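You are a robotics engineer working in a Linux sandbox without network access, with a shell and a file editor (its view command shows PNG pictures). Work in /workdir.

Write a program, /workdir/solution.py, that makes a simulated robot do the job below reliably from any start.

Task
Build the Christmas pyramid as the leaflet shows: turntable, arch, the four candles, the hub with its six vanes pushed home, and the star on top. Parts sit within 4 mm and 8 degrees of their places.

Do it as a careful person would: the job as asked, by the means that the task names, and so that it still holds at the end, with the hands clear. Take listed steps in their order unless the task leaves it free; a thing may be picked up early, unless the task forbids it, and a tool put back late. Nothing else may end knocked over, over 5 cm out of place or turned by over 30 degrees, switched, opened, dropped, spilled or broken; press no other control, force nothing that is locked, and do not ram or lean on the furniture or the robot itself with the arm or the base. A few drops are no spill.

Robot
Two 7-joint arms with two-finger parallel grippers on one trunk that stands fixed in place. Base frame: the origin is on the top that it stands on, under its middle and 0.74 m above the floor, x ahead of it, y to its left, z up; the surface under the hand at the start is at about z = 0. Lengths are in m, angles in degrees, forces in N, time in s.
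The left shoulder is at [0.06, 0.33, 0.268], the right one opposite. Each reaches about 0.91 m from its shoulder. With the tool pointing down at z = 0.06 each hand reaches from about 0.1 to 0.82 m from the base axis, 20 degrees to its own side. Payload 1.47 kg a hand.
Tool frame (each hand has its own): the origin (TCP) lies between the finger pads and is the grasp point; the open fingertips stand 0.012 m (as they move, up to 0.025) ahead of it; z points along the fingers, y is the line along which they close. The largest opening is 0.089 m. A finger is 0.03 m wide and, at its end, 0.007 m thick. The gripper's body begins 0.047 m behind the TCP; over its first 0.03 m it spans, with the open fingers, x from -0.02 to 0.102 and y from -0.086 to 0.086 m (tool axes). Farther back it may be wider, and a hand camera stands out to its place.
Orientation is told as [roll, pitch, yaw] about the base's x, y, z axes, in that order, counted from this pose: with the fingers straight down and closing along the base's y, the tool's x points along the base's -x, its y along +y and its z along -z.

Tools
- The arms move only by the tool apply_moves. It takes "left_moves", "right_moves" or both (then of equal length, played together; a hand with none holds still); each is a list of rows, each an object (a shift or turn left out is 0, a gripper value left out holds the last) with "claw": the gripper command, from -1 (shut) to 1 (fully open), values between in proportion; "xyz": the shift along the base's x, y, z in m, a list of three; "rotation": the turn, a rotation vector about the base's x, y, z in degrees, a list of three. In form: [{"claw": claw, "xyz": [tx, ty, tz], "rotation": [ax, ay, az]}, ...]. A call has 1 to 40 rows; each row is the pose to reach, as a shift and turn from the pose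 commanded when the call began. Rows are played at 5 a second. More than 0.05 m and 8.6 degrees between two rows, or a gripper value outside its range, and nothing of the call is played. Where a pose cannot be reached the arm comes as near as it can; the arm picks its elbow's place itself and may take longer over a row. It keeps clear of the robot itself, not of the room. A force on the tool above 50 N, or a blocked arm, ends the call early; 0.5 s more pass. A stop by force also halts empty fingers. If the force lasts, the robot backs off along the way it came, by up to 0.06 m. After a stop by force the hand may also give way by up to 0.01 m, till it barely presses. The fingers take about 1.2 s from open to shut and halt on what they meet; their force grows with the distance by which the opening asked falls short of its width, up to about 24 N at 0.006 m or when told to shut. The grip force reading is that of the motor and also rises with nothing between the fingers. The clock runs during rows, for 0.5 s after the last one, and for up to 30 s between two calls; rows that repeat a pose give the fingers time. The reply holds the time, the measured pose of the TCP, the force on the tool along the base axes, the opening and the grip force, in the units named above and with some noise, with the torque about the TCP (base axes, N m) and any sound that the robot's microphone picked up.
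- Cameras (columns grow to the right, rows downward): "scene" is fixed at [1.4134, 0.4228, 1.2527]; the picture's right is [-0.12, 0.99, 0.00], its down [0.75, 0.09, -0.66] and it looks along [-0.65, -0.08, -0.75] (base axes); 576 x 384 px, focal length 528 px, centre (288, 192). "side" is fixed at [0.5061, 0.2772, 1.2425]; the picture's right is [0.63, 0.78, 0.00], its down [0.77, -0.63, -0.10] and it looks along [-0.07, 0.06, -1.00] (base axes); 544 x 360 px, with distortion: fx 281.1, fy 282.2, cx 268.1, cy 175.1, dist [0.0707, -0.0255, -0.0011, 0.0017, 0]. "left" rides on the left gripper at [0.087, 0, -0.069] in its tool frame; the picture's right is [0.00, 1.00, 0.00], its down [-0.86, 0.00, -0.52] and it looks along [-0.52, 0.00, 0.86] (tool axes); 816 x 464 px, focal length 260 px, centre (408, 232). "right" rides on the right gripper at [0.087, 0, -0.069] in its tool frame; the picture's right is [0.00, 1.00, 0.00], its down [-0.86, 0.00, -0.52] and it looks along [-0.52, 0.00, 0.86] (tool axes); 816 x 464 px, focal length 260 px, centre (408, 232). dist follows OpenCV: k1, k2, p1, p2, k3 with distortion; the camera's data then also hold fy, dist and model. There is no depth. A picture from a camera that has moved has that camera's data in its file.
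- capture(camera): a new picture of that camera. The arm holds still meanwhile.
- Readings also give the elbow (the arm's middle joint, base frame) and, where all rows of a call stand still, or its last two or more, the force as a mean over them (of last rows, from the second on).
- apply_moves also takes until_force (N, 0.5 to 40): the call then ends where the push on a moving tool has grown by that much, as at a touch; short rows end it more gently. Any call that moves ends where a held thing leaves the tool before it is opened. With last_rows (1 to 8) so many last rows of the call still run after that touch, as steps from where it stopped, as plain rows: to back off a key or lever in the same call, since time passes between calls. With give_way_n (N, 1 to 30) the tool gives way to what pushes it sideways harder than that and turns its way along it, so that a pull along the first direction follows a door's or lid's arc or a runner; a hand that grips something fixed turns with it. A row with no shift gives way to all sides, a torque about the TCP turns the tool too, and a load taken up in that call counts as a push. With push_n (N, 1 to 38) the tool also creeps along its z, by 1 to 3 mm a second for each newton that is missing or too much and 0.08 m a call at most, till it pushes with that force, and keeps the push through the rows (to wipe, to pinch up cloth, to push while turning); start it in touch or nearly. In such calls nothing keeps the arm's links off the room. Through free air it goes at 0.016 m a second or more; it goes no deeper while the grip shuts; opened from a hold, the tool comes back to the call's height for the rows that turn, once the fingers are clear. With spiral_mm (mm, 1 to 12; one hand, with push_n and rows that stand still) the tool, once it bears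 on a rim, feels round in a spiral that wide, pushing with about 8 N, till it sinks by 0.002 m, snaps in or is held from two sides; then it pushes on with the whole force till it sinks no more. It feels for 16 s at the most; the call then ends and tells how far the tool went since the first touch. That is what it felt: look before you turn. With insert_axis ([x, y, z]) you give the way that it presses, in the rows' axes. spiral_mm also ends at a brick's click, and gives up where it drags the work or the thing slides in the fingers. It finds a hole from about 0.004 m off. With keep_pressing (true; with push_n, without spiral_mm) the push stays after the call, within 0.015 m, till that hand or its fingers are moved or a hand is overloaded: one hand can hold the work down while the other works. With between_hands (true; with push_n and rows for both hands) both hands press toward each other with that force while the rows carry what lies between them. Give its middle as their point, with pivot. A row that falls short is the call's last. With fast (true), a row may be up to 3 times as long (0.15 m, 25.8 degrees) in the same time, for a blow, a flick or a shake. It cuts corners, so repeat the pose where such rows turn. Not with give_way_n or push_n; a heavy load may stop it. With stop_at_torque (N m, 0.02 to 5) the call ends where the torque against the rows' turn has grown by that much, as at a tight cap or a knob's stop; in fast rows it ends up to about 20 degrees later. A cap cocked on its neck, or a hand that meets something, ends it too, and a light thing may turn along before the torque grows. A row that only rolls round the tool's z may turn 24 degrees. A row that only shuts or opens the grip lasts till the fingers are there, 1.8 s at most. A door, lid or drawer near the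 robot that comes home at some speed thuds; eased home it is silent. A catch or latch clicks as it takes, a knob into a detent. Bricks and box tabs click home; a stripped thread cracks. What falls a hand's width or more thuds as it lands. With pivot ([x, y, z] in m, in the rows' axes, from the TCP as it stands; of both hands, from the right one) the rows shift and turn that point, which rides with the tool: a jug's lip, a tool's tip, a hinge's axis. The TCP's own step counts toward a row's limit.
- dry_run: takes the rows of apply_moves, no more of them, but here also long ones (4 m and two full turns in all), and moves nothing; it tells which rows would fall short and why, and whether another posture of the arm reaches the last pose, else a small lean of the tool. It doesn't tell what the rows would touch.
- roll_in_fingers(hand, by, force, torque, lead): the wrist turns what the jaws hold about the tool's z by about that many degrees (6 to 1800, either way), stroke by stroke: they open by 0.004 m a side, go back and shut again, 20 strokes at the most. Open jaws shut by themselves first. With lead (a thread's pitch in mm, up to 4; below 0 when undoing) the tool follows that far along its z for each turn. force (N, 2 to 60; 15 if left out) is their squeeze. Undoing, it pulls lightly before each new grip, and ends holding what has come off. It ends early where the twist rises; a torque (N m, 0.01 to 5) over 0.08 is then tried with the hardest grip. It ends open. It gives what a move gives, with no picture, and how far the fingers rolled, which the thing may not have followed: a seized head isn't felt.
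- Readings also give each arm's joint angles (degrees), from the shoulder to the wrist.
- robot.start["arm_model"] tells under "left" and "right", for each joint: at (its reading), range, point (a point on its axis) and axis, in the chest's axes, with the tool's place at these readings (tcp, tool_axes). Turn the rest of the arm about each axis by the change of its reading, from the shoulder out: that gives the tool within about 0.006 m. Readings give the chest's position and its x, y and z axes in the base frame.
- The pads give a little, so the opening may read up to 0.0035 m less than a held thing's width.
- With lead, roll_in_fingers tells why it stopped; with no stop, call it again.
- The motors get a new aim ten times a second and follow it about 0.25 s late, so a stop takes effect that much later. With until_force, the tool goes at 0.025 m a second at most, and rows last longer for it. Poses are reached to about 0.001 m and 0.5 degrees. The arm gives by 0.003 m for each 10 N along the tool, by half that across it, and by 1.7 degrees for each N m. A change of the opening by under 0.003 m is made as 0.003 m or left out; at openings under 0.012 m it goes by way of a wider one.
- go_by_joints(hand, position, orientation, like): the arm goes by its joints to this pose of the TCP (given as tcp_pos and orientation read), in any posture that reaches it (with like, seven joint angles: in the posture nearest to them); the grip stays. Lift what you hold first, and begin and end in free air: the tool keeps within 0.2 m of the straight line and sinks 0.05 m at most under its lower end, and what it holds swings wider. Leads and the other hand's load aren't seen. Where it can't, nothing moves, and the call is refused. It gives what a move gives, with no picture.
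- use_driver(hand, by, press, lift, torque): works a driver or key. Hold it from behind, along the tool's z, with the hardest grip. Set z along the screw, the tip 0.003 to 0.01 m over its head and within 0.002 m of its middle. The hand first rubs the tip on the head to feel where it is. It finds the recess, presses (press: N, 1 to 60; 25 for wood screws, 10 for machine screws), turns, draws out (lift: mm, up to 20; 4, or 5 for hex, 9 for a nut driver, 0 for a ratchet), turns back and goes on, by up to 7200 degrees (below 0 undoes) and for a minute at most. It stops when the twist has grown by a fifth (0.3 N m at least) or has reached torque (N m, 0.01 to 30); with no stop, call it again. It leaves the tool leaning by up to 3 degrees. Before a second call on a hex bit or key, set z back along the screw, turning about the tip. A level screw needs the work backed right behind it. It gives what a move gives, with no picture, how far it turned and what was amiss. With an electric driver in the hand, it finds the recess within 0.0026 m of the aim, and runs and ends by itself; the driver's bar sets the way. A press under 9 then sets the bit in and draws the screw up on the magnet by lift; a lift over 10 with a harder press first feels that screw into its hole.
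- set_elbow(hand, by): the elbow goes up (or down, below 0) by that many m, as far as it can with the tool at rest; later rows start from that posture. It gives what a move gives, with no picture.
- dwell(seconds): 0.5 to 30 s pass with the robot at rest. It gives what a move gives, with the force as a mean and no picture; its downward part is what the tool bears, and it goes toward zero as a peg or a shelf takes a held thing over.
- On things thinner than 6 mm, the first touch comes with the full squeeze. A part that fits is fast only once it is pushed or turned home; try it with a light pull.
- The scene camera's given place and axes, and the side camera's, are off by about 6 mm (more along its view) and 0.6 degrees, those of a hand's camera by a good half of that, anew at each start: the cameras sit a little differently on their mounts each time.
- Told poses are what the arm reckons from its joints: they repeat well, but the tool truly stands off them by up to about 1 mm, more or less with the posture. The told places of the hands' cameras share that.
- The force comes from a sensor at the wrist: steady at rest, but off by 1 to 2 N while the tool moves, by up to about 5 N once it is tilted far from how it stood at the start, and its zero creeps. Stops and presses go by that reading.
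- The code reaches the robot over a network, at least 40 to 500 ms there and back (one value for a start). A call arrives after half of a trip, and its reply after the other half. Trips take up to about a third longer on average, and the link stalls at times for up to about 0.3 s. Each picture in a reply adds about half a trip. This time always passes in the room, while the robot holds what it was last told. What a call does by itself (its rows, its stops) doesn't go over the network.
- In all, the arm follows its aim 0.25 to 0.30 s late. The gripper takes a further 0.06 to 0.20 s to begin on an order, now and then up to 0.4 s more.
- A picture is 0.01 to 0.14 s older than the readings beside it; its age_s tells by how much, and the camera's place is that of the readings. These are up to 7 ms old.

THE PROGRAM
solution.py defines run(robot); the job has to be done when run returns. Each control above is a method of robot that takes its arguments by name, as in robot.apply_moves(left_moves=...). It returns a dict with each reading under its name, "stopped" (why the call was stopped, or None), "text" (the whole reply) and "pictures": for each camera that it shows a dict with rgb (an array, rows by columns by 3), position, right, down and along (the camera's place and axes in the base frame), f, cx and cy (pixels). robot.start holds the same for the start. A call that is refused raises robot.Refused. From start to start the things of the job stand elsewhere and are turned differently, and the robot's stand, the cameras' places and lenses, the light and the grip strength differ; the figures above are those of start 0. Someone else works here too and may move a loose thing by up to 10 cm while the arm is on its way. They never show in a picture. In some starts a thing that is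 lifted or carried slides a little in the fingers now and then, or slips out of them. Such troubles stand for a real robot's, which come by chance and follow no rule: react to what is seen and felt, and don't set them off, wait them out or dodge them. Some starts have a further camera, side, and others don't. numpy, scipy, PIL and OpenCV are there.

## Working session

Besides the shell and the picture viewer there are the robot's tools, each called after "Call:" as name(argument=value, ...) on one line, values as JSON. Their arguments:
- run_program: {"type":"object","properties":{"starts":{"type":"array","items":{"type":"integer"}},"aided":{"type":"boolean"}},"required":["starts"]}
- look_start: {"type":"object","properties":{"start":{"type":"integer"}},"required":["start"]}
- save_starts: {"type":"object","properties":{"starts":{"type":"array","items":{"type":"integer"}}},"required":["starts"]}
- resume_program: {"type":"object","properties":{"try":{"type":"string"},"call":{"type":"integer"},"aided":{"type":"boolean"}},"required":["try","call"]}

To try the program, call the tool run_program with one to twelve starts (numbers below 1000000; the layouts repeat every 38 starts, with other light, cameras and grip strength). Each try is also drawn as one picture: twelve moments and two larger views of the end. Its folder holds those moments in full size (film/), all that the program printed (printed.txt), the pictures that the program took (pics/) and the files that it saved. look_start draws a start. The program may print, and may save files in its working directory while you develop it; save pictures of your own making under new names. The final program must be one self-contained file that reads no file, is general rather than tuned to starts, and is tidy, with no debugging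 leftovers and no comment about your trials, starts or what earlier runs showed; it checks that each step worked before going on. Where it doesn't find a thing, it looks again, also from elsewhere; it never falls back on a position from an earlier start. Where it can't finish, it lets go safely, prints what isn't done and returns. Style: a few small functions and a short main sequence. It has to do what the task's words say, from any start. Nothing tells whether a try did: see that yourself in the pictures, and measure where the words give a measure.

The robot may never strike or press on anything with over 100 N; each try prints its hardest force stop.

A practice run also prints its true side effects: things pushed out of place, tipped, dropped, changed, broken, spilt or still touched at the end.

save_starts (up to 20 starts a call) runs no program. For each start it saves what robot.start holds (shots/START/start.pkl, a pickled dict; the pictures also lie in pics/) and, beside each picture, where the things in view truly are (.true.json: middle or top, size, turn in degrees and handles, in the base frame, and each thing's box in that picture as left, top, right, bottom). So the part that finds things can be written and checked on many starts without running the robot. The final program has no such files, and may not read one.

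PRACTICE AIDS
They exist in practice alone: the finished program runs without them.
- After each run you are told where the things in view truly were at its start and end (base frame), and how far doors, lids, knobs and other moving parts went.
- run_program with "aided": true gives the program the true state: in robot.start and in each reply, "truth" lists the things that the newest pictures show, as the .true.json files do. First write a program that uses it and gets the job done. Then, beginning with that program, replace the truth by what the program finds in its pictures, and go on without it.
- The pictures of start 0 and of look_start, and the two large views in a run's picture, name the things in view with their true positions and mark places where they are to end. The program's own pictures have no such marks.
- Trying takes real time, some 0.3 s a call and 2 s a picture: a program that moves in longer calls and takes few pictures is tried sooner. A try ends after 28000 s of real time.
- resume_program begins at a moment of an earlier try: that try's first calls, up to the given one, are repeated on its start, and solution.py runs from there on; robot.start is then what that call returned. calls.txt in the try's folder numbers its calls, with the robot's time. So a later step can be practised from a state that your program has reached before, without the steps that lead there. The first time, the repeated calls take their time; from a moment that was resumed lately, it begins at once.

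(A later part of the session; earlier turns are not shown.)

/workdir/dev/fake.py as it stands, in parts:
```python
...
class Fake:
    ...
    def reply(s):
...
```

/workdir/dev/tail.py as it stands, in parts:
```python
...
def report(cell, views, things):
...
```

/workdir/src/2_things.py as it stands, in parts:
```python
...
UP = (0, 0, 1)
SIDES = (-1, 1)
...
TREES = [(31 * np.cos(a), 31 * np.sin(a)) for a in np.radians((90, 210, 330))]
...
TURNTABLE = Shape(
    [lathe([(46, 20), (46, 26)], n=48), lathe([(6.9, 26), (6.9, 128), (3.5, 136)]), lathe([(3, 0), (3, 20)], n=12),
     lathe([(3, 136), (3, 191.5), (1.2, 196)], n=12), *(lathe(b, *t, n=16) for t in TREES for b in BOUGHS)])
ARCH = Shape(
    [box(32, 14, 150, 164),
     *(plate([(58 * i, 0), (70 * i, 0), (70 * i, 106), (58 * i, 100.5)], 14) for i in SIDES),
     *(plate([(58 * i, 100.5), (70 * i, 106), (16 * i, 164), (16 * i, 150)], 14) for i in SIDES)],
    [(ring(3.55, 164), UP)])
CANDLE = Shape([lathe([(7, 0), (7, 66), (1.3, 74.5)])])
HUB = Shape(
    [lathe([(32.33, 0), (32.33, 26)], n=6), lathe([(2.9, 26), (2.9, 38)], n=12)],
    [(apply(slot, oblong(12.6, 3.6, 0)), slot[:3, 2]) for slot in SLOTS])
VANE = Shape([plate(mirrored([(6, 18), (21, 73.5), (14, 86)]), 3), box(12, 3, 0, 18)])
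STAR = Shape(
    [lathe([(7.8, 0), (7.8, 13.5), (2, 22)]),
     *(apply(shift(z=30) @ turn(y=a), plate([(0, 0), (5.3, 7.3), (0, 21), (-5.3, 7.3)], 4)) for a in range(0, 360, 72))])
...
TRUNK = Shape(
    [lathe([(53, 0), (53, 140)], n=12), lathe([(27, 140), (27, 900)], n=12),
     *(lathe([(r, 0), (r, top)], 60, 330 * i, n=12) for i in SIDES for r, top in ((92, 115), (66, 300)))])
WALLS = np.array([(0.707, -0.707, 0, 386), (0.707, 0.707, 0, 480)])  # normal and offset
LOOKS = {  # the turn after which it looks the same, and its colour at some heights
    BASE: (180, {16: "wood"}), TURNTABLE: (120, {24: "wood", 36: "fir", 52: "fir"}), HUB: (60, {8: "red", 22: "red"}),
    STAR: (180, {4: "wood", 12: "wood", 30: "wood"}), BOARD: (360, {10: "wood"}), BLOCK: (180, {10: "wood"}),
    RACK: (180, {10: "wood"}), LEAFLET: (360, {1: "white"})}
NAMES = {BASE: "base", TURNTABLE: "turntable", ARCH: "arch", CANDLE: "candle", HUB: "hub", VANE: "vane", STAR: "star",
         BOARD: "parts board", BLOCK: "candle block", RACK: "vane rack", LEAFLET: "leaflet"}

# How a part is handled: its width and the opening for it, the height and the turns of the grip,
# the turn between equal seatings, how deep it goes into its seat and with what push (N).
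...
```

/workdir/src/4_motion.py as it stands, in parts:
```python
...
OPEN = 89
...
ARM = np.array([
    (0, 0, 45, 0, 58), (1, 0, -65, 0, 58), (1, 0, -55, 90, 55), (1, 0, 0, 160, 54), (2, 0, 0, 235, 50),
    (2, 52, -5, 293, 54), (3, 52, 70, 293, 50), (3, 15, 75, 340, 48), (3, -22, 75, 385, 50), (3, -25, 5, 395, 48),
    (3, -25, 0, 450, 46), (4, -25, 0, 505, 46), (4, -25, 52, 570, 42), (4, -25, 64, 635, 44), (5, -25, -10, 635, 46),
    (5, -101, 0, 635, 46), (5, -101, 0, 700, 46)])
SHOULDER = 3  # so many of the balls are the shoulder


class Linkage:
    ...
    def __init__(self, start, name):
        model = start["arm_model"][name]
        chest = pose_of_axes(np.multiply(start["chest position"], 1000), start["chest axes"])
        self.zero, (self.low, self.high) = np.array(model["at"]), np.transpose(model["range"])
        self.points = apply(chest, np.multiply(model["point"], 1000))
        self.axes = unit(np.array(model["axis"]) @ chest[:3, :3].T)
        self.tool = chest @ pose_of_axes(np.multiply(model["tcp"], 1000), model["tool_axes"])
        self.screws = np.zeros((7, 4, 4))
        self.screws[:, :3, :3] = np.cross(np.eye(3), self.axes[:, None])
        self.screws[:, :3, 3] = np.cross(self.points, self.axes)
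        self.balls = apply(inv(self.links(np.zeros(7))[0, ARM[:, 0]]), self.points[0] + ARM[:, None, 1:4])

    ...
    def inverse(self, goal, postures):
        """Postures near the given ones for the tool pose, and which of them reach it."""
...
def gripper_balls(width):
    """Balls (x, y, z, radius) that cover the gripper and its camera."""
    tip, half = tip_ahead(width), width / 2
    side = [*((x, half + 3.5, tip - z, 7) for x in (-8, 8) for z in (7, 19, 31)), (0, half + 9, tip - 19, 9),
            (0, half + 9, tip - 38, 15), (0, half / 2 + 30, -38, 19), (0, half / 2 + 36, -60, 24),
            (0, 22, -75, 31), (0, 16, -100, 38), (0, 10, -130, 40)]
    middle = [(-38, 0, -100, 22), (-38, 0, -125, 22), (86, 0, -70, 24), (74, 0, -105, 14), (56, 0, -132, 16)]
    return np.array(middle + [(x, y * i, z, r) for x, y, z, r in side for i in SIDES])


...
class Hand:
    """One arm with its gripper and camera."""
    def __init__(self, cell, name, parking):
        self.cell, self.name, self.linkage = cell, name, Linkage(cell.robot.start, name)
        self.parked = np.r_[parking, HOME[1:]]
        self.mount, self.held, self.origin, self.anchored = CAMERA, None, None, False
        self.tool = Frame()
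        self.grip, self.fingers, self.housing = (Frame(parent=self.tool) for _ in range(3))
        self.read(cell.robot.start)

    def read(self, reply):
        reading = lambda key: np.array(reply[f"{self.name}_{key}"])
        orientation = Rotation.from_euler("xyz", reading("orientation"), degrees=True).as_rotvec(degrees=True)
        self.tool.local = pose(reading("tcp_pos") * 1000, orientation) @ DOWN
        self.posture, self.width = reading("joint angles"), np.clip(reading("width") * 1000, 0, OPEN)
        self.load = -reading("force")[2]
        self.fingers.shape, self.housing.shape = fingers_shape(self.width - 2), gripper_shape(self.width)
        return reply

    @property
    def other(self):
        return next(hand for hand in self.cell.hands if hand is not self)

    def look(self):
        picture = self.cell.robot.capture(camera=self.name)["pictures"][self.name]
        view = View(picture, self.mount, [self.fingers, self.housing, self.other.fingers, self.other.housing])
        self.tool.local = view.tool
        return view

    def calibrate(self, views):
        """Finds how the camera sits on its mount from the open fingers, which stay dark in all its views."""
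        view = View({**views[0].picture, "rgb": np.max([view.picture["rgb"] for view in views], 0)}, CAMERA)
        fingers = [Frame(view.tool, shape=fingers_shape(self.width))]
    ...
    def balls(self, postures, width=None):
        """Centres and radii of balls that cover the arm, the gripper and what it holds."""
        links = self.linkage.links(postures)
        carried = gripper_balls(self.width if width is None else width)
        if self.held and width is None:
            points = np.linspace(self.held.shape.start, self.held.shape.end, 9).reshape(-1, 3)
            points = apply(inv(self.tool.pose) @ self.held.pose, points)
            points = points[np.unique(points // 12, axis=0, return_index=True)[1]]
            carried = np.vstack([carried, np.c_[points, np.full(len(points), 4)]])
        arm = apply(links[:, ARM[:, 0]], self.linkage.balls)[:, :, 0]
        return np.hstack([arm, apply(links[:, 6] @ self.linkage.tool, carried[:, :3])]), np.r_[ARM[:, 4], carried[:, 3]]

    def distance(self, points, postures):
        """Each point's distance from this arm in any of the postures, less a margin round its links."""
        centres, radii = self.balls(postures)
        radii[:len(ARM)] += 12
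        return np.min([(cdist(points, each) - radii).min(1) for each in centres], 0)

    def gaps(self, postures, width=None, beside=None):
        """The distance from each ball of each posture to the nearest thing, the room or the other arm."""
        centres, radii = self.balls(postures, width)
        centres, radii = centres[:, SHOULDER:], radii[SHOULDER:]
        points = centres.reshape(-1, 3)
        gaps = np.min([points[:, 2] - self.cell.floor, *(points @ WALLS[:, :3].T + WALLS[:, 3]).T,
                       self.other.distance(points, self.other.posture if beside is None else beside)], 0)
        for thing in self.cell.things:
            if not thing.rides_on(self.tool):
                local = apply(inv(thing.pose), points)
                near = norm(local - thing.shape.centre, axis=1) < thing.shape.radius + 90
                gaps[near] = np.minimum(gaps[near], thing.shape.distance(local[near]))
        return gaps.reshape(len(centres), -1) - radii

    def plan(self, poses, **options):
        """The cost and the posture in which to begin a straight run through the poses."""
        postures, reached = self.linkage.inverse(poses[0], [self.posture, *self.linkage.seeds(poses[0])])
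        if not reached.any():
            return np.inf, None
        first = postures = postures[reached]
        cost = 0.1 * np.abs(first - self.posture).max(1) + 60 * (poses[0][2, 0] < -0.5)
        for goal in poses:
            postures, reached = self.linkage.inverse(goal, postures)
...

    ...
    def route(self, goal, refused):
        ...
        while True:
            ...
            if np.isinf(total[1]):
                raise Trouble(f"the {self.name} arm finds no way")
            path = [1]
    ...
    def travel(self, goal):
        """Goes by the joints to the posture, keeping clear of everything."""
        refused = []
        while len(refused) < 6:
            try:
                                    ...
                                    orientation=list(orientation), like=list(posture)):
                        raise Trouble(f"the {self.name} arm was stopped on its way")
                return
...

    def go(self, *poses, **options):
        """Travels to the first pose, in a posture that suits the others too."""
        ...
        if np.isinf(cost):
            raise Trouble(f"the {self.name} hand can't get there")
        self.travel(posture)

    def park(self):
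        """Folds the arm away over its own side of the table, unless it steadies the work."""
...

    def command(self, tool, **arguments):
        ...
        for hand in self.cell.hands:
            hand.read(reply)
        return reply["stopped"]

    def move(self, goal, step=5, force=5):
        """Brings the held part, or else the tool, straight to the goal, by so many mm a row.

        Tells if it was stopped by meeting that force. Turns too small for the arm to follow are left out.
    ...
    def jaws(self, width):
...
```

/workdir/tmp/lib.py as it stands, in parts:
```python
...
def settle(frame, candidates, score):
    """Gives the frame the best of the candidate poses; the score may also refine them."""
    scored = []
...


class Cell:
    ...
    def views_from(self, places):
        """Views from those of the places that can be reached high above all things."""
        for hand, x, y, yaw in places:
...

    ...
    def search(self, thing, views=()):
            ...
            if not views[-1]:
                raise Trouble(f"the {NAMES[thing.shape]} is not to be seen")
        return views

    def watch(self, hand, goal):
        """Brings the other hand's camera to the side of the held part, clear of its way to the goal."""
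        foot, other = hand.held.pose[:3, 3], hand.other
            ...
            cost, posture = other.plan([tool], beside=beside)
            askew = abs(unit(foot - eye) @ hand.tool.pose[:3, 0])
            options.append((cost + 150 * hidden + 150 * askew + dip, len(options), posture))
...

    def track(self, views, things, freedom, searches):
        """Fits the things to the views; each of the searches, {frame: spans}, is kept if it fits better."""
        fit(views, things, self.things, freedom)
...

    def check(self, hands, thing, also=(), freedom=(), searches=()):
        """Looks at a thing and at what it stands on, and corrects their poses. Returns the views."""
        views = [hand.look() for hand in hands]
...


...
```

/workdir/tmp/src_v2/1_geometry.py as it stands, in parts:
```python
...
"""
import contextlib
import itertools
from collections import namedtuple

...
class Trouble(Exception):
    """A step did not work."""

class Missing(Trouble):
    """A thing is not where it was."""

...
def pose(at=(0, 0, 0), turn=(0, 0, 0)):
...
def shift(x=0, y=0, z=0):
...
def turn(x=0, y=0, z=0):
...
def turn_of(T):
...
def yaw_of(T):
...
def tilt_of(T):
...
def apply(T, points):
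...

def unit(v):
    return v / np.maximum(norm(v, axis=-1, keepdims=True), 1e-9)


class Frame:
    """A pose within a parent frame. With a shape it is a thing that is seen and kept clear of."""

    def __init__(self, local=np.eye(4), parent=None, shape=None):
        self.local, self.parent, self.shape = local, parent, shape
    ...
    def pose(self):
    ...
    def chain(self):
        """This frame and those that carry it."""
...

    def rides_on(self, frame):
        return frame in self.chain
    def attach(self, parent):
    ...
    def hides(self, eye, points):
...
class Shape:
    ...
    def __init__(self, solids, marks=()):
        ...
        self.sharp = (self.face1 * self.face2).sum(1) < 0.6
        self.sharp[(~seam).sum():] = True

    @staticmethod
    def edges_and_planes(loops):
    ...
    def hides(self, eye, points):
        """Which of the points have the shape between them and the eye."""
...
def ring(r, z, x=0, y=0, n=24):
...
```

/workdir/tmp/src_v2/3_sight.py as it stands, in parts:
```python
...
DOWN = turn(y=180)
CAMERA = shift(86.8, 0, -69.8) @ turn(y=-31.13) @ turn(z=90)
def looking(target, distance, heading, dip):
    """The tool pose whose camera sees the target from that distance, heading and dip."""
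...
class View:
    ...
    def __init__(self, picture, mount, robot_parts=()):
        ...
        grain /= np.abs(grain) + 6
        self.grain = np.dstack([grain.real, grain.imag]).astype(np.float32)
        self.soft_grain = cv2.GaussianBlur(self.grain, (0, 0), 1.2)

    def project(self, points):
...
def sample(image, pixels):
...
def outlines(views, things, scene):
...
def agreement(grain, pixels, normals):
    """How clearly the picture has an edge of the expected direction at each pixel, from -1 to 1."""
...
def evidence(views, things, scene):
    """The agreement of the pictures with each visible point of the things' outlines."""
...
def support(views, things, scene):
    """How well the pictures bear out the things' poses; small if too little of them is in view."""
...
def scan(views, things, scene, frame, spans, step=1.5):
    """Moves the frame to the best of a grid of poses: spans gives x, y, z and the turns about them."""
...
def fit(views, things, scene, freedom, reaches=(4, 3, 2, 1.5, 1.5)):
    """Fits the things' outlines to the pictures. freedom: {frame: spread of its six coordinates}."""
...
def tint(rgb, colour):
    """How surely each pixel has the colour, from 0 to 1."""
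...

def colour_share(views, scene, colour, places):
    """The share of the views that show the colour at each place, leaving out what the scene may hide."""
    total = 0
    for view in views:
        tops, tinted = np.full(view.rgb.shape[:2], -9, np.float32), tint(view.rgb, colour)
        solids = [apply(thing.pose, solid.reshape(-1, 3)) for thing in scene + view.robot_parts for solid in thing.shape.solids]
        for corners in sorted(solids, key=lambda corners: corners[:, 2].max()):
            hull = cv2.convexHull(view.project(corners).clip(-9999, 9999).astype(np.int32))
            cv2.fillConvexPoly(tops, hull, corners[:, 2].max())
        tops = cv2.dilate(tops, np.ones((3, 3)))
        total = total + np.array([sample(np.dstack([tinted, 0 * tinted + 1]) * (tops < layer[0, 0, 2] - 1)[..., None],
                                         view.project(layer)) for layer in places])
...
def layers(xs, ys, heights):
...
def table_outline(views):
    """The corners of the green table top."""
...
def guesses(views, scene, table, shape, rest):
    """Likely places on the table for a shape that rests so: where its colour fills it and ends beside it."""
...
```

```bash
cd /workdir; python - <<'E'
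p='src/1_geometry.py'; s=open(p).read()
s=s.replace('''    def rides_on(self, frame):''','''    @property
    def holder(self):
        """The thing that this frame is fixed to, if any."""
        return next((frame for frame in self.chain[1:] if frame.shape), None)

    def rides_on(self, frame):''')
s=s.replace('''def unit(v):
    return v / np.maximum(norm(v, axis=-1, keepdims=True), 1e-9)
''','''def unit(v):
    return v / np.maximum(norm(v, axis=-1, keepdims=True), 1e-9)


def one_per_cell(places, size):
    """The indices of the first place in each cell of a grid."""
    return np.unique(places // size, axis=0, return_index=True)[1]
''')
s=s.replace('''        self.sharp[(~seam).sum():] = True
''','''        self.sharp[(~seam).sum():] = True
        self.points = np.linspace(self.start, self.end, 13).reshape(-1, 3)
''')
open(p,'w').write(s)

p='src/2_things.py'; s=open(p).read()
a=s.index("# How a part is handled")
s=s[:a]+'''# How a fallen part looks and lies: its colour, points that have it, its centre of mass and its rests.
Fall = namedtuple("Fall", "colour points weight rests")
FALLS = {
    TURNTABLE: Fall("fir", [(*tree, z) for tree in TREES for z in (40, 55)], (0, 0, 50),
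                    [turn(x=tilt) @ turn(z=spin) for tilt in (25, 105) for spin in range(0, 120, 20)]),
    ARCH: Fall("wood", [(0, 0, 157), *((64 * i, 0, z) for i in SIDES for z in (20, 90))], (0, 0, 90), [turn(x=90)]),
    CANDLE: Fall("red", [(0, 0, z) for z in (33, 8, 58)], (0, 0, 34), [turn(x=90)]),
    HUB: Fall("red", ring(18, 13, n=6), (0, 0, 13), [turn(y=tilt) for tilt in (0, 90, 155)]),
    VANE: Fall("wood", [(0, 0, 60), (0, 0, 35), (0, 0, 9), (12, 0, 73), (-12, 0, 73)], (0, 0, 54), [turn(x=90)]),
    STAR: Fall("wood", [(0, 0, 7), (0, 0, 30)], (0, 0, 15), [turn(x=98)])}

# How a part is handled: the turn between equal seatings, how deep it goes into its seat and with
# what push (N), and its grips. The first is the usual one; the others also take it where it lies.
Kind = namedtuple("Kind", "seat_turn depth push grips")
Grip = namedtuple("Grip", "at width opening yaws")
FACES, EDGES, ANY = (0, 180), (90, 270), range(0, 360, 30)
KINDS = {
    TURNTABLE: Kind(30, 16, 3, [Grip((0, 0, 165), 6, 45, ANY), Grip((0, 0, 110), 14, 40, ANY)]),
    ARCH: Kind(180, 48, 5, [Grip((0, 0, 158), 14, 45, FACES), *(Grip((64 * i, 0, 80), 12, 28, EDGES) for i in SIDES)]),
    CANDLE: Kind(30, 14, 5, [Grip((0, 0, 55), 14, 36, ANY), Grip((0, 0, 45), 14, 26, ANY)]),
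    HUB: Kind(30, 20, 3, [Grip((0, 0, 17), 56, 76, ANY[1::2]), Grip((0, 0, 15), 64, 80, ANY[::2])]),
    VANE: Kind(180, 15, 8, [Grip((0, 0, 68), 3, 25, FACES), Grip((0, 0, 67), 41, 54, EDGES)]),
    STAR: Kind(60, 12, 3, [Grip((0, 0, 44.5), 4, 30, FACES), Grip((0, 0, 36), 40, 54, EDGES)])}
'''
open(p,'w').write(s)

p='src/3_sight.py'; s=open(p).read()
s=s.replace('''        self.grain = np.dstack([grain.real, grain.imag]).astype(np.float32)
        self.soft_grain = cv2.GaussianBlur(self.grain, (0, 0), 1.2)
''','''        self.set_grain(np.dstack([grain.real, grain.imag]).astype(np.float32))

    def set_grain(self, grain):
        """The grain is the direction of the edge at each pixel, as a vector at twice its angle."""
        self.grain, self.soft_grain = grain, cv2.GaussianBlur(grain, (0, 0), 1.2)
''')
s=s.replace('''def colour_share(views, scene, colour, places):
    """The share of the views that show the colour at each place, leaving out what the scene may hide."""
    total = 0
    for view in views:
        tops, tinted = np.full(view.rgb.shape[:2], -9, np.float32), tint(view.rgb, colour)
        solids = [apply(thing.pose, solid.reshape(-1, 3)) for thing in scene + view.robot_parts for solid in thing.shape.solids]
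        for corners in sorted(solids, key=lambda corners: corners[:, 2].max()):
            hull = cv2.convexHull(view.project(corners).clip(-9999, 9999).astype(np.int32))
            cv2.fillConvexPoly(tops, hull, corners[:, 2].max())
        tops = cv2.dilate(tops, np.ones((3, 3)))
''','''def paint_tops(image, scene, project, highest=np.inf):
    """Paints the scene's solids into the image, each as the height of its top."""
    solids = [apply(thing.pose, solid.reshape(-1, 3)) for thing in scene for solid in thing.shape.solids]
    for corners in sorted(solids, key=lambda corners: corners[:, 2].max()):
        if 0 < corners[:, 2].max() < highest:
            hull = cv2.convexHull(project(corners).clip(-9999, 9999).astype(np.int32))
            cv2.fillConvexPoly(image, hull, corners[:, 2].max())
    return image


def tops_in(view, scene):
    tops = paint_tops(np.full(view.rgb.shape[:2], -9, np.float32), scene + view.robot_parts, view.project)
    return cv2.dilate(tops, np.ones((3, 3)))


def colour_share(views, scene, colour, places):
    """The share of the views that show the colour at each place, leaving out what the scene may hide."""
    total = 0
    for view in views:
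        tops, tinted = tops_in(view, scene), tint(view.rgb, colour)
''')
s+='''

LOW = 50  # a fallen part may lie on what is lower than this
TILTS = np.array([turn(x, y) for x, y in sorted(itertools.product(range(-32, 33, 8), repeat=2), key=norm)[:57]])


def unexplained(view, scene):
    """The view without the edges that the scene accounts for."""
    known = (tops_in(view, scene) > LOW).astype(np.uint8)
    for _, thing, points, _ in outlines([view], scene, scene):
        for pixel in view.project(apply(thing.pose, points)).round().astype(int):
            cv2.circle(known, pixel, 2, 1, -1)
    view = copy.copy(view)
    view.set_grain(view.grain * (known == 0)[..., None])
    return view


def sunk(shape, rest, places, relief):
    """The pose in which the shape settles at each place, tilted by what lies beneath it."""
    points, turns = apply(rest, shape.points), TILTS @ rest
    order = points[:, 2].argsort()
    underside = order[one_per_cell(points[order, :2], 9)]
    ground = relief(places[:, None] + points[underside, :2])
    clearance = -apply(turns, shape.points[underside])[..., 2]
    weight = apply(turns, [FALLS[shape].weight])[:, 0, 2] + 0.02 * norm(turn_of(TILTS), axis=1)
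    tilt, uneven = np.zeros(len(places), int), np.ptp(ground, axis=1) > 0
    tilt[uneven] = np.argmin([(ground[uneven] + c).max(1) + w for c, w in zip(clearance, weight)], 0)
    poses = turns[tilt]
    poses[:, :3, 3] += np.c_[places, (ground + clearance[tilt]).max(1)]
    return poses


def fallen_guesses(views, scene, table, shape):
    """Likely poses of a part that has fallen: those in which its colour and its edges show best."""
    fall, step, corner = FALLS[shape], np.clip(shape.radius / 16, 2.5, 4), table.min(0) - 200
    heights = paint_tops(np.zeros((2000, 2000), np.float32), scene, lambda points: points[:, :2] - corner, LOW)
    grid = layers(*(np.arange(c.min(), c.max(), step) for c in table.T), (4, 16, 28, 44, 64))
    places = grid[0, colour_share(views, scene, fall.colour, grid).max(0) > 0.4, :2]
    places = places[[cv2.pointPolygonTest(table, tuple(place), False) > 0 for place in places]]
    tints, found = [np.where(tops_in(view, scene) > LOW, 0.4, tint(view.rgb, fall.colour)) for view in views], []
    for rest, yaw in itertools.product(fall.rests, range(0, 360, 5)) if len(places) else ():
        anchored = turn(z=yaw) @ rest @ inv(shift(*fall.points[0]))
        poses = sunk(shape, anchored, places, lambda points: sample(heights, points - corner))
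        colour = np.mean([sample(t, view.project(apply(poses, fall.points))) for t, view in zip(tints, views)], (0, 2))
        poses, score = poses[colour > 0.5], 0.3 * colour[colour > 0.5]
        if len(poses):
            for view, _, points, normals in outlines(views, [Frame(poses[score.argmax()], shape=shape)], []):
                every = 1 + len(points) // 60
                pixels = view.project(apply(poses, points[::every]))
                score += agreement(view.soft_grain, pixels, normals[::every]).mean(1) / len(views)
            found.append((score.max(), len(found), poses[score.argmax()]))
    poses = np.array([T for _, _, T in sorted(found, reverse=True)]).reshape(-1, 4, 4)
    return list(poses[np.sort(one_per_cell(np.c_[poses[:, :3, 3], 30 * poses[:, :3, 2]], 12))[:10]])
'''
open(p,'w').write(s)
p='src/1_geometry.py'; s=open(p).read(); s=s.replace("import contextlib\n","import contextlib\nimport copy\n"); open(p,'w').write(s)

p='src/4_motion.py'; s=open(p).read()
s=s.replace('''SHOULDER = 3  # so many of the balls are the shoulder
''','''SHOULDER = 3  # so many of the balls are the shoulder
ELBOW_ROOM = 20  # the robot itself keeps about this much more round an arm's links
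''')
s=s.replace('''        self.points = apply(chest''','''        self.low[3], self.high[5] = 27, 166  # short of a straight elbow and of a wrist folded right back
        self.points = apply(chest''').replace('np.transpose(model["range"])','np.array(model["range"], float).T')
s=s.replace('''    side = [*((x, half + 3.5, tip - z, 7) for x in (-8, 8) for z in (7, 19, 31)), (0, half + 9, tip - 19, 9),
            (0, half + 9, tip - 38, 15), (0, half / 2 + 30, -38, 19), (0, half / 2 + 36, -60, 24),
            (0, 22, -75, 31), (0, 16, -100, 38), (0, 10, -130, 40)]''','''    side = [*((x, half + 3.5, tip - 5, 5) for x in (-10.5, 0, 10.5)),
            *((x, half + 4.5, tip - z, 7) for x in (-8, 8) for z in (16, 29)), (0, half + 9, tip - 19, 9),
            (0, half + 9, tip - 38, 15), (0, half / 2 + 30, -38, 19), (0, half / 2 + 36, -60, 24),
            (0, 22, -75, 31), (0, 16, -100, 38), (0, 10, -130, 40)]''')
s=s.replace('''self.mount, self.held, self.origin, self.anchored = CAMERA, None, None, False''','''self.mount, self.held, self.origin, self.opening, self.anchored = CAMERA, None, None, OPEN, False''')
s=s.replace('''            points = np.linspace(self.held.shape.start, self.held.shape.end, 9).reshape(-1, 3)
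            points = apply(inv(self.tool.pose) @ self.held.pose, points)
            points = points[np.unique(points // 12, axis=0, return_index=True)[1]]
''','''            points = apply(inv(self.tool.pose) @ self.held.pose, self.held.shape.points)
            points = points[one_per_cell(points, 12)]
''')
a=s.index("    def distance(self, points, postures):"); b=s.index("    def plan(self")
s=s[:a]+'''    def gaps(self, postures, width=None, beside=None):
        """The distance from each ball of each posture to the nearest thing, the room or the other arm."""
        centres, radii = self.balls(postures, width)
        others, other_radii = self.other.balls(self.other.posture if beside is None else beside)
        wider = lambda radii: radii + ELBOW_ROOM * (np.arange(len(radii)) < len(ARM))
        points = centres[:, SHOULDER:].reshape(-1, 3)
        to_arm = np.min([(cdist(points, each) - wider(other_radii)).min(1) for each in others], 0)
        return np.minimum(self.cell.distance(points, self.tool).reshape(len(centres), -1) - radii[SHOULDER:],
                          to_arm.reshape(len(centres), -1) - wider(radii)[SHOULDER:])

'''+s[b:]
s=s.replace("while len(refused) < 6:","while len(refused) < 5:")
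s=s.replace('''            hand.read(reply)
        return reply["stopped"]''','''            hand.read(reply)
        for hand in self.cell.hands:
            if hand.held and (hand.width < 1 or f"({hand.name} hand): the held thing left" in str(reply["stopped"])):
                part, hand.held, hand.anchored = hand.held, None, False
                raise Missing(part)
        return reply["stopped"]''')
open(p,'w').write(s)
E
cat > src/5_cell.py <<'E'
# ---------------------------------------------------------------- knowing where the things are

SURVEY = {"left": [(450, 400, -10), (480, 340, -100), (330, 250, -170), (470, 330, -260)],
          "right": [(400, 40, 100), (300, -80, 140), (320, -30, -160)]}
TALLEST, NOWHERE = 270, -9999
SEEN = 0.3

# How far a fit may shift and turn a thing on the table, in its seat or in the fingers, and a camera.
SLIDE, PLAY, SLIP = (2, 2, 0.7, 0.2, 0.2, 2), (0.4, 0.4, 0.4, 1.5, 1.5, 2), (1, 0.15, 0.7, 0.5, 2, 0.8)
OWN_CAMERA, OTHER_CAMERA = (0.1, 0.1, 0.1, 0.05, 0.05, 0.05), (2, 2, 2, 0.3, 0.3, 0.3)


def settle(frame, candidates, score):
    """Gives the frame the best of the candidate poses; the score may also refine them."""
    scored = []
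    for frame.local in candidates:
        scored.append((score(), len(scored), frame.local))
    frame.local = max(scored)[2]
    return max(scored)[0]


def is_lost(thing):
    return thing.pose[2, 3] < NOWHERE / 2


class Cell:
    """The robot and the things around it. A thing's parent is its spot on the table, a socket or a grip."""

    def __init__(self, robot):
        self.robot, self.things, self.sockets, self.floor = robot, [Frame(shape=TRUNK)], {}, 0
        self.hands = self.left, self.right = Hand(self, "left", -35), Hand(self, "right", -10)

    def add(self, shape, socket=None):
        self.things.append(Frame(parent=socket or Frame(shift(z=NOWHERE)), shape=shape))
        return self.things[-1]

    def add_sockets(self, shape, holder, places):
        sockets = [Frame(place, holder) for place in places]
        self.sockets.setdefault(shape, []).extend(sockets)
        return sockets

    def riders(self, frame):
        return [thing for thing in self.things if thing.rides_on(frame)]

    def empty(self, sockets):
        return [socket for socket in sockets if not self.riders(socket)]

    @property
    def loose(self):
        """The things that stand on the table by themselves."""
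        return [thing for thing in self.things[1:] if len(thing.chain) == 2]

    def lose(self, thing):
        """Takes the thing out of the scene till it is found again, and notes only where to look first."""
        thing.parent, thing.local = Frame(shift(*thing.pose[:2, 3], NOWHERE)), np.eye(4)

    def distance(self, points, carrier=None):
        """Each point's distance from the table, the walls and all things but those that the carrier has."""
        gaps = np.minimum(points[:, 2] - self.floor, (points @ WALLS[:, :3].T + WALLS[:, 3]).min(1))
        for thing in self.things:
            if not thing.rides_on(carrier):
                local = apply(inv(thing.pose), points)
                near = norm(local - thing.shape.centre, axis=1) < thing.shape.radius + 90
                gaps[near] = np.minimum(gaps[near], thing.shape.distance(local[near]))
        return gaps

    def survey(self):
        """Looks over the table from above, calibrates the cameras and finds the things."""
        views = []
        for hand in self.hands:
            own = [hand.look(), *self.views_from((hand, *place) for place in SURVEY[hand.name])]
            hand.calibrate(own)
            views += own
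        self.table = table_outline(views)
        for thing in self.loose:
            self.search(thing, views, upright=True)

    def views_from(self, places):
        """Views from those of the places that can be reached high above all things."""
        for hand, x, y, yaw in places:
            with contextlib.suppress(NoWay):
                hand.other.park()
                hand.go_above(shift(x, y, TALLEST + 50) @ turn(z=yaw) @ DOWN, TALLEST)
                hand.jaws(OPEN)
                yield hand.look()

    def views_around(self, thing):
        """Views of the thing's last known place from all sides, and then of the whole table."""
        site = thing.pose[:2, 3]
        hands = sorted((hand for hand in self.hands if not hand.held), key=lambda h: norm(h.linkage.points[0, :2] - site))
        near = [(hand, *(site - 60 * turn(z=yaw)[:2, 0]), yaw) for hand in hands for yaw in (0, 90, 180, 270)]
        far = [(hand, x, y, yaw + flip) for flip in (0, 180) for hand in hands for x, y, yaw in SURVEY[hand.name]]
        return self.views_from(near + far)

    def standing(self, thing, views, scene):
        """Puts the thing, with all that it carries, where it may stand on the table."""
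        group, shape, spot = self.riders(thing), thing.shape, Frame()
        step, period = np.clip(shape.radius / 30, 2, 6), LOOKS[shape][0]
        match = lambda: scan(views, group, self.things, spot, (2 * step, 2 * step, 0, 0, 0, period / 24), 0.75 * step)
        for thing.local in [shift(z=height) for height in ((0, 12) if shape in KINDS else (0,))]:
            thing.parent = spot = Frame()
            if places := guesses(views, scene, self.table, shape, thing.local):
                settle(spot, places, match)
                scan(views, group, self.things, spot, (shape.radius / 2, 0, 0, 0, 0, 0))
                fit(views, group, self.things, {spot: (3, 3, 0.3, 0.01, 0.01, 3)})
                turned = [spot.local @ turn(z=yaw) for yaw in range(0, 360, period)]
                settle(spot, turned, lambda: support(views, group, self.things))
                yield

    def lying(self, part, views, scene):
        """Puts the part in each place where it may have fallen: in a socket, or lying anywhere."""
        group, kind = self.riders(part), KINDS[part.shape]
        for part.parent in self.empty(self.sockets[part.shape]):
            part.local = shift(z=kind.depth / 2)
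            scan(views, group, self.things, part, (0, 0, kind.depth / 2, 0, 0, 60 * (kind.seat_turn < 180)))
            fit(views, group, self.things, {part: PLAY})
            yield
        for guess in fallen_guesses(views, scene, self.table, part.shape):
            part.parent = spot = Frame(shift(*apply(guess, [part.shape.centre])[0, :2]))
            part.local = inv(spot.pose) @ guess
            flat = any(np.allclose(guess[2, :3], rest[2, :3]) for rest in FALLS[part.shape].rests)
            scan(views, group, self.things, spot, (3, 3, 0, 0, 0, 5))
            fit(views, group, self.things, {spot: (3, 3, 0.1, 0.01, 0.01, 3) if flat else (3, 3, 3, 4, 4, 4)})
            part.attach(Frame(shift(*spot.local[:2, 3])))
            yield

    def find(self, thing, views, upright):
        """Places a lost thing where the views show it best. Tells if they do."""
        scene, found = [other for other in self.things if not is_lost(other)], [(0, 0, thing.parent, thing.local)]
        placings = self.standing(thing, views, scene) if thing.shape in LOOKS else ()
        if thing.shape in FALLS and not upright:
            views = [unexplained(view, scene) for view in views]
            placings = itertools.chain(placings, self.lying(thing, views, scene))
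        for _ in placings:
            scores = evidence(views, self.riders(thing), self.things)
            print('      maybe', apply(thing.pose, [thing.shape.centre])[0], round(tilt_of(thing.pose)), len(scores), round(scores.mean(), 2)) if not upright and scores.mean() > .15 else 0  # DEV
            found.append((scores.sum() - SEEN * max(len(scores), 40), len(found), thing.parent, thing.local))
        merit, _, thing.parent, thing.local = max(found)
        print('find', NAMES[thing.shape], thing.pose[:3, 3], round(yaw_of(thing.pose), 1), round(merit), len(views))  # DEV
        if not upright: report(self, views, [thing])  # DEV
        return merit > 0

    def search(self, thing, views=(), upright=False):
        """Finds a lost thing in the views, or in more of them from elsewhere."""
        views, more = list(views), self.views_around(thing)
        while not (views and self.find(thing, views, upright)):
            if not (fresh := list(itertools.islice(more, 4))):
                raise Trouble(f"the {NAMES[thing.shape]} is not to be seen")
            views += fresh

    def watch(self, hand, goal):
        """Brings the other hand's camera to the side of the held part, clear of its way to the goal."""
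        foot, other = hand.held.pose[:3, 3], hand.other
        beside = [hand.posture, hand.linkage.inverse(goal, hand.posture)[0][0]]
        options = []
        for heading, dip in itertools.product(yaw_of(hand.tool.pose @ turn(z=90)) + np.arange(0, 360, 30), (20, 40)):
            tool = looking(foot, 290, heading, dip)
            eye = (tool @ CAMERA)[:3, 3]
            hidden = any(thing.hides(eye, foot[None]) for thing in self.things if thing is not hand.held)
            cost, posture = other.plan([tool], beside=beside)
            askew = norm(np.cross(unit(foot - eye), hand.tool.pose[:3, 1])[:2] @ np.eye(2)) * 0 + abs(unit(foot - eye) @ np.cross(hand.tool.pose[:3, 1], UP))
            options.append((cost + 150 * hidden + 150 * askew + dip, len(options), posture))
        for cost, _, posture in sorted(options)[:3]:
            print('   watch', round(min(cost, 9999)), _)  # DEV
            with contextlib.suppress(NoWay):
                return np.isinf(cost) or other.travel(posture)

    def track(self, views, things, freedom, searches):
        """Fits the things to the views; each of the searches, {frame: spans}, is kept if it fits better."""
        fit(views, things, self.things, freedom)
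        for frame, spans in searches.items():
            moved = [thing for thing in things if thing.rides_on(frame)]
            before, kept = evidence(views, moved, self.things).sum(), [each.local for each in freedom]
            scan(views, moved, self.things, frame, spans)
            fit(views, things, self.things, freedom)
            if evidence(views, moved, self.things).sum() < 1.08 * before + 4:
                for each, local in zip(freedom, kept):
                    each.local = local

    def check(self, hands, thing, also=(), freedom=(), searches=()):
        """Looks at a thing and at what it stands on, and corrects their poses. Returns the views."""
        views = [hand.look() for hand in hands]
        *carried, root = thing.stack
        spot, on_table = root.parent, root in self.loose
        if on_table:
            spot.local = shift(*spot.local[:2, 3]) @ turn(z=yaw_of(spot.local))
        freedom = {spot: SLIDE if on_table else OTHER_CAMERA[:3] + PLAY[3:], **dict.fromkeys(carried, PLAY),
                   **dict(zip((view.camera for view in views), (OWN_CAMERA, OTHER_CAMERA))), **dict(freedom)}
        things = list(dict.fromkeys([*thing.stack, *self.riders(thing), *also]))
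        self.track(views, things, freedom, {spot: (6, 6, 0, 0, 0, 4), **dict(searches)})
        report(self, views, [*thing.stack, *also])  # DEV
        for each in (root, thing):
            if support(views, [each], self.things) < SEEN:
                raise Missing(each)
        return views

    def glance(self, views, things):
        """Notices if one of the things, though in plain view, is not there."""
        for thing in things:
            if len(evidence(views, [thing], self.things)) > 80:
                kept = thing.local
                scan(views, [thing], self.things, thing, (4, 4, 0, 0, 0, 0))
                shown, thing.local = support(views, [thing], self.things), kept
                print('      glance', NAMES[thing.shape], round(shown, 2)) if shown < .4 else 0  # DEV
                if shown < SEEN / 2:
                    raise Missing(thing)


E
python - <<'E'
p='/workdir/src/5_cell.py'; s=open(p).read()
s=s.replace("askew = norm(np.cross(unit(foot - eye), hand.tool.pose[:3, 1])[:2] @ np.eye(2)) * 0 + abs(","askew = abs(")
open(p,'w').write(s)
p='/workdir/src/1_geometry.py'; s=open(p).read()
s=s.replace('''class Missing(Trouble):''','''class NoWay(Trouble):
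    """An arm can't get somewhere."""


class Missing(Trouble):''')
open(p,'w').write(s)
p='/workdir/src/4_motion.py'; s=open(p).read()
s=s.replace('raise Trouble(f"the {self.name} arm finds no way")','raise NoWay(f"the {self.name} arm finds no way")').replace('''raise Trouble(f"the {self.name} hand can't get there")''','''raise NoWay(f"the {self.name} hand can't get there")''').replace('raise Trouble(f"the {self.name} arm was stopped','raise NoWay(f"the {self.name} arm was stopped')
s=s.replace('''    def park(self):''','''    def go_above(self, goal, floor):
        """Travels to the pose as if the table reached up to that height."""
        self.cell.floor = floor
        try:
            self.go(goal, width=OPEN)
        finally:
            self.cell.floor = 0

    def park(self):''')
open(p,'w').write(s)
E
```

```text
(no output)
```

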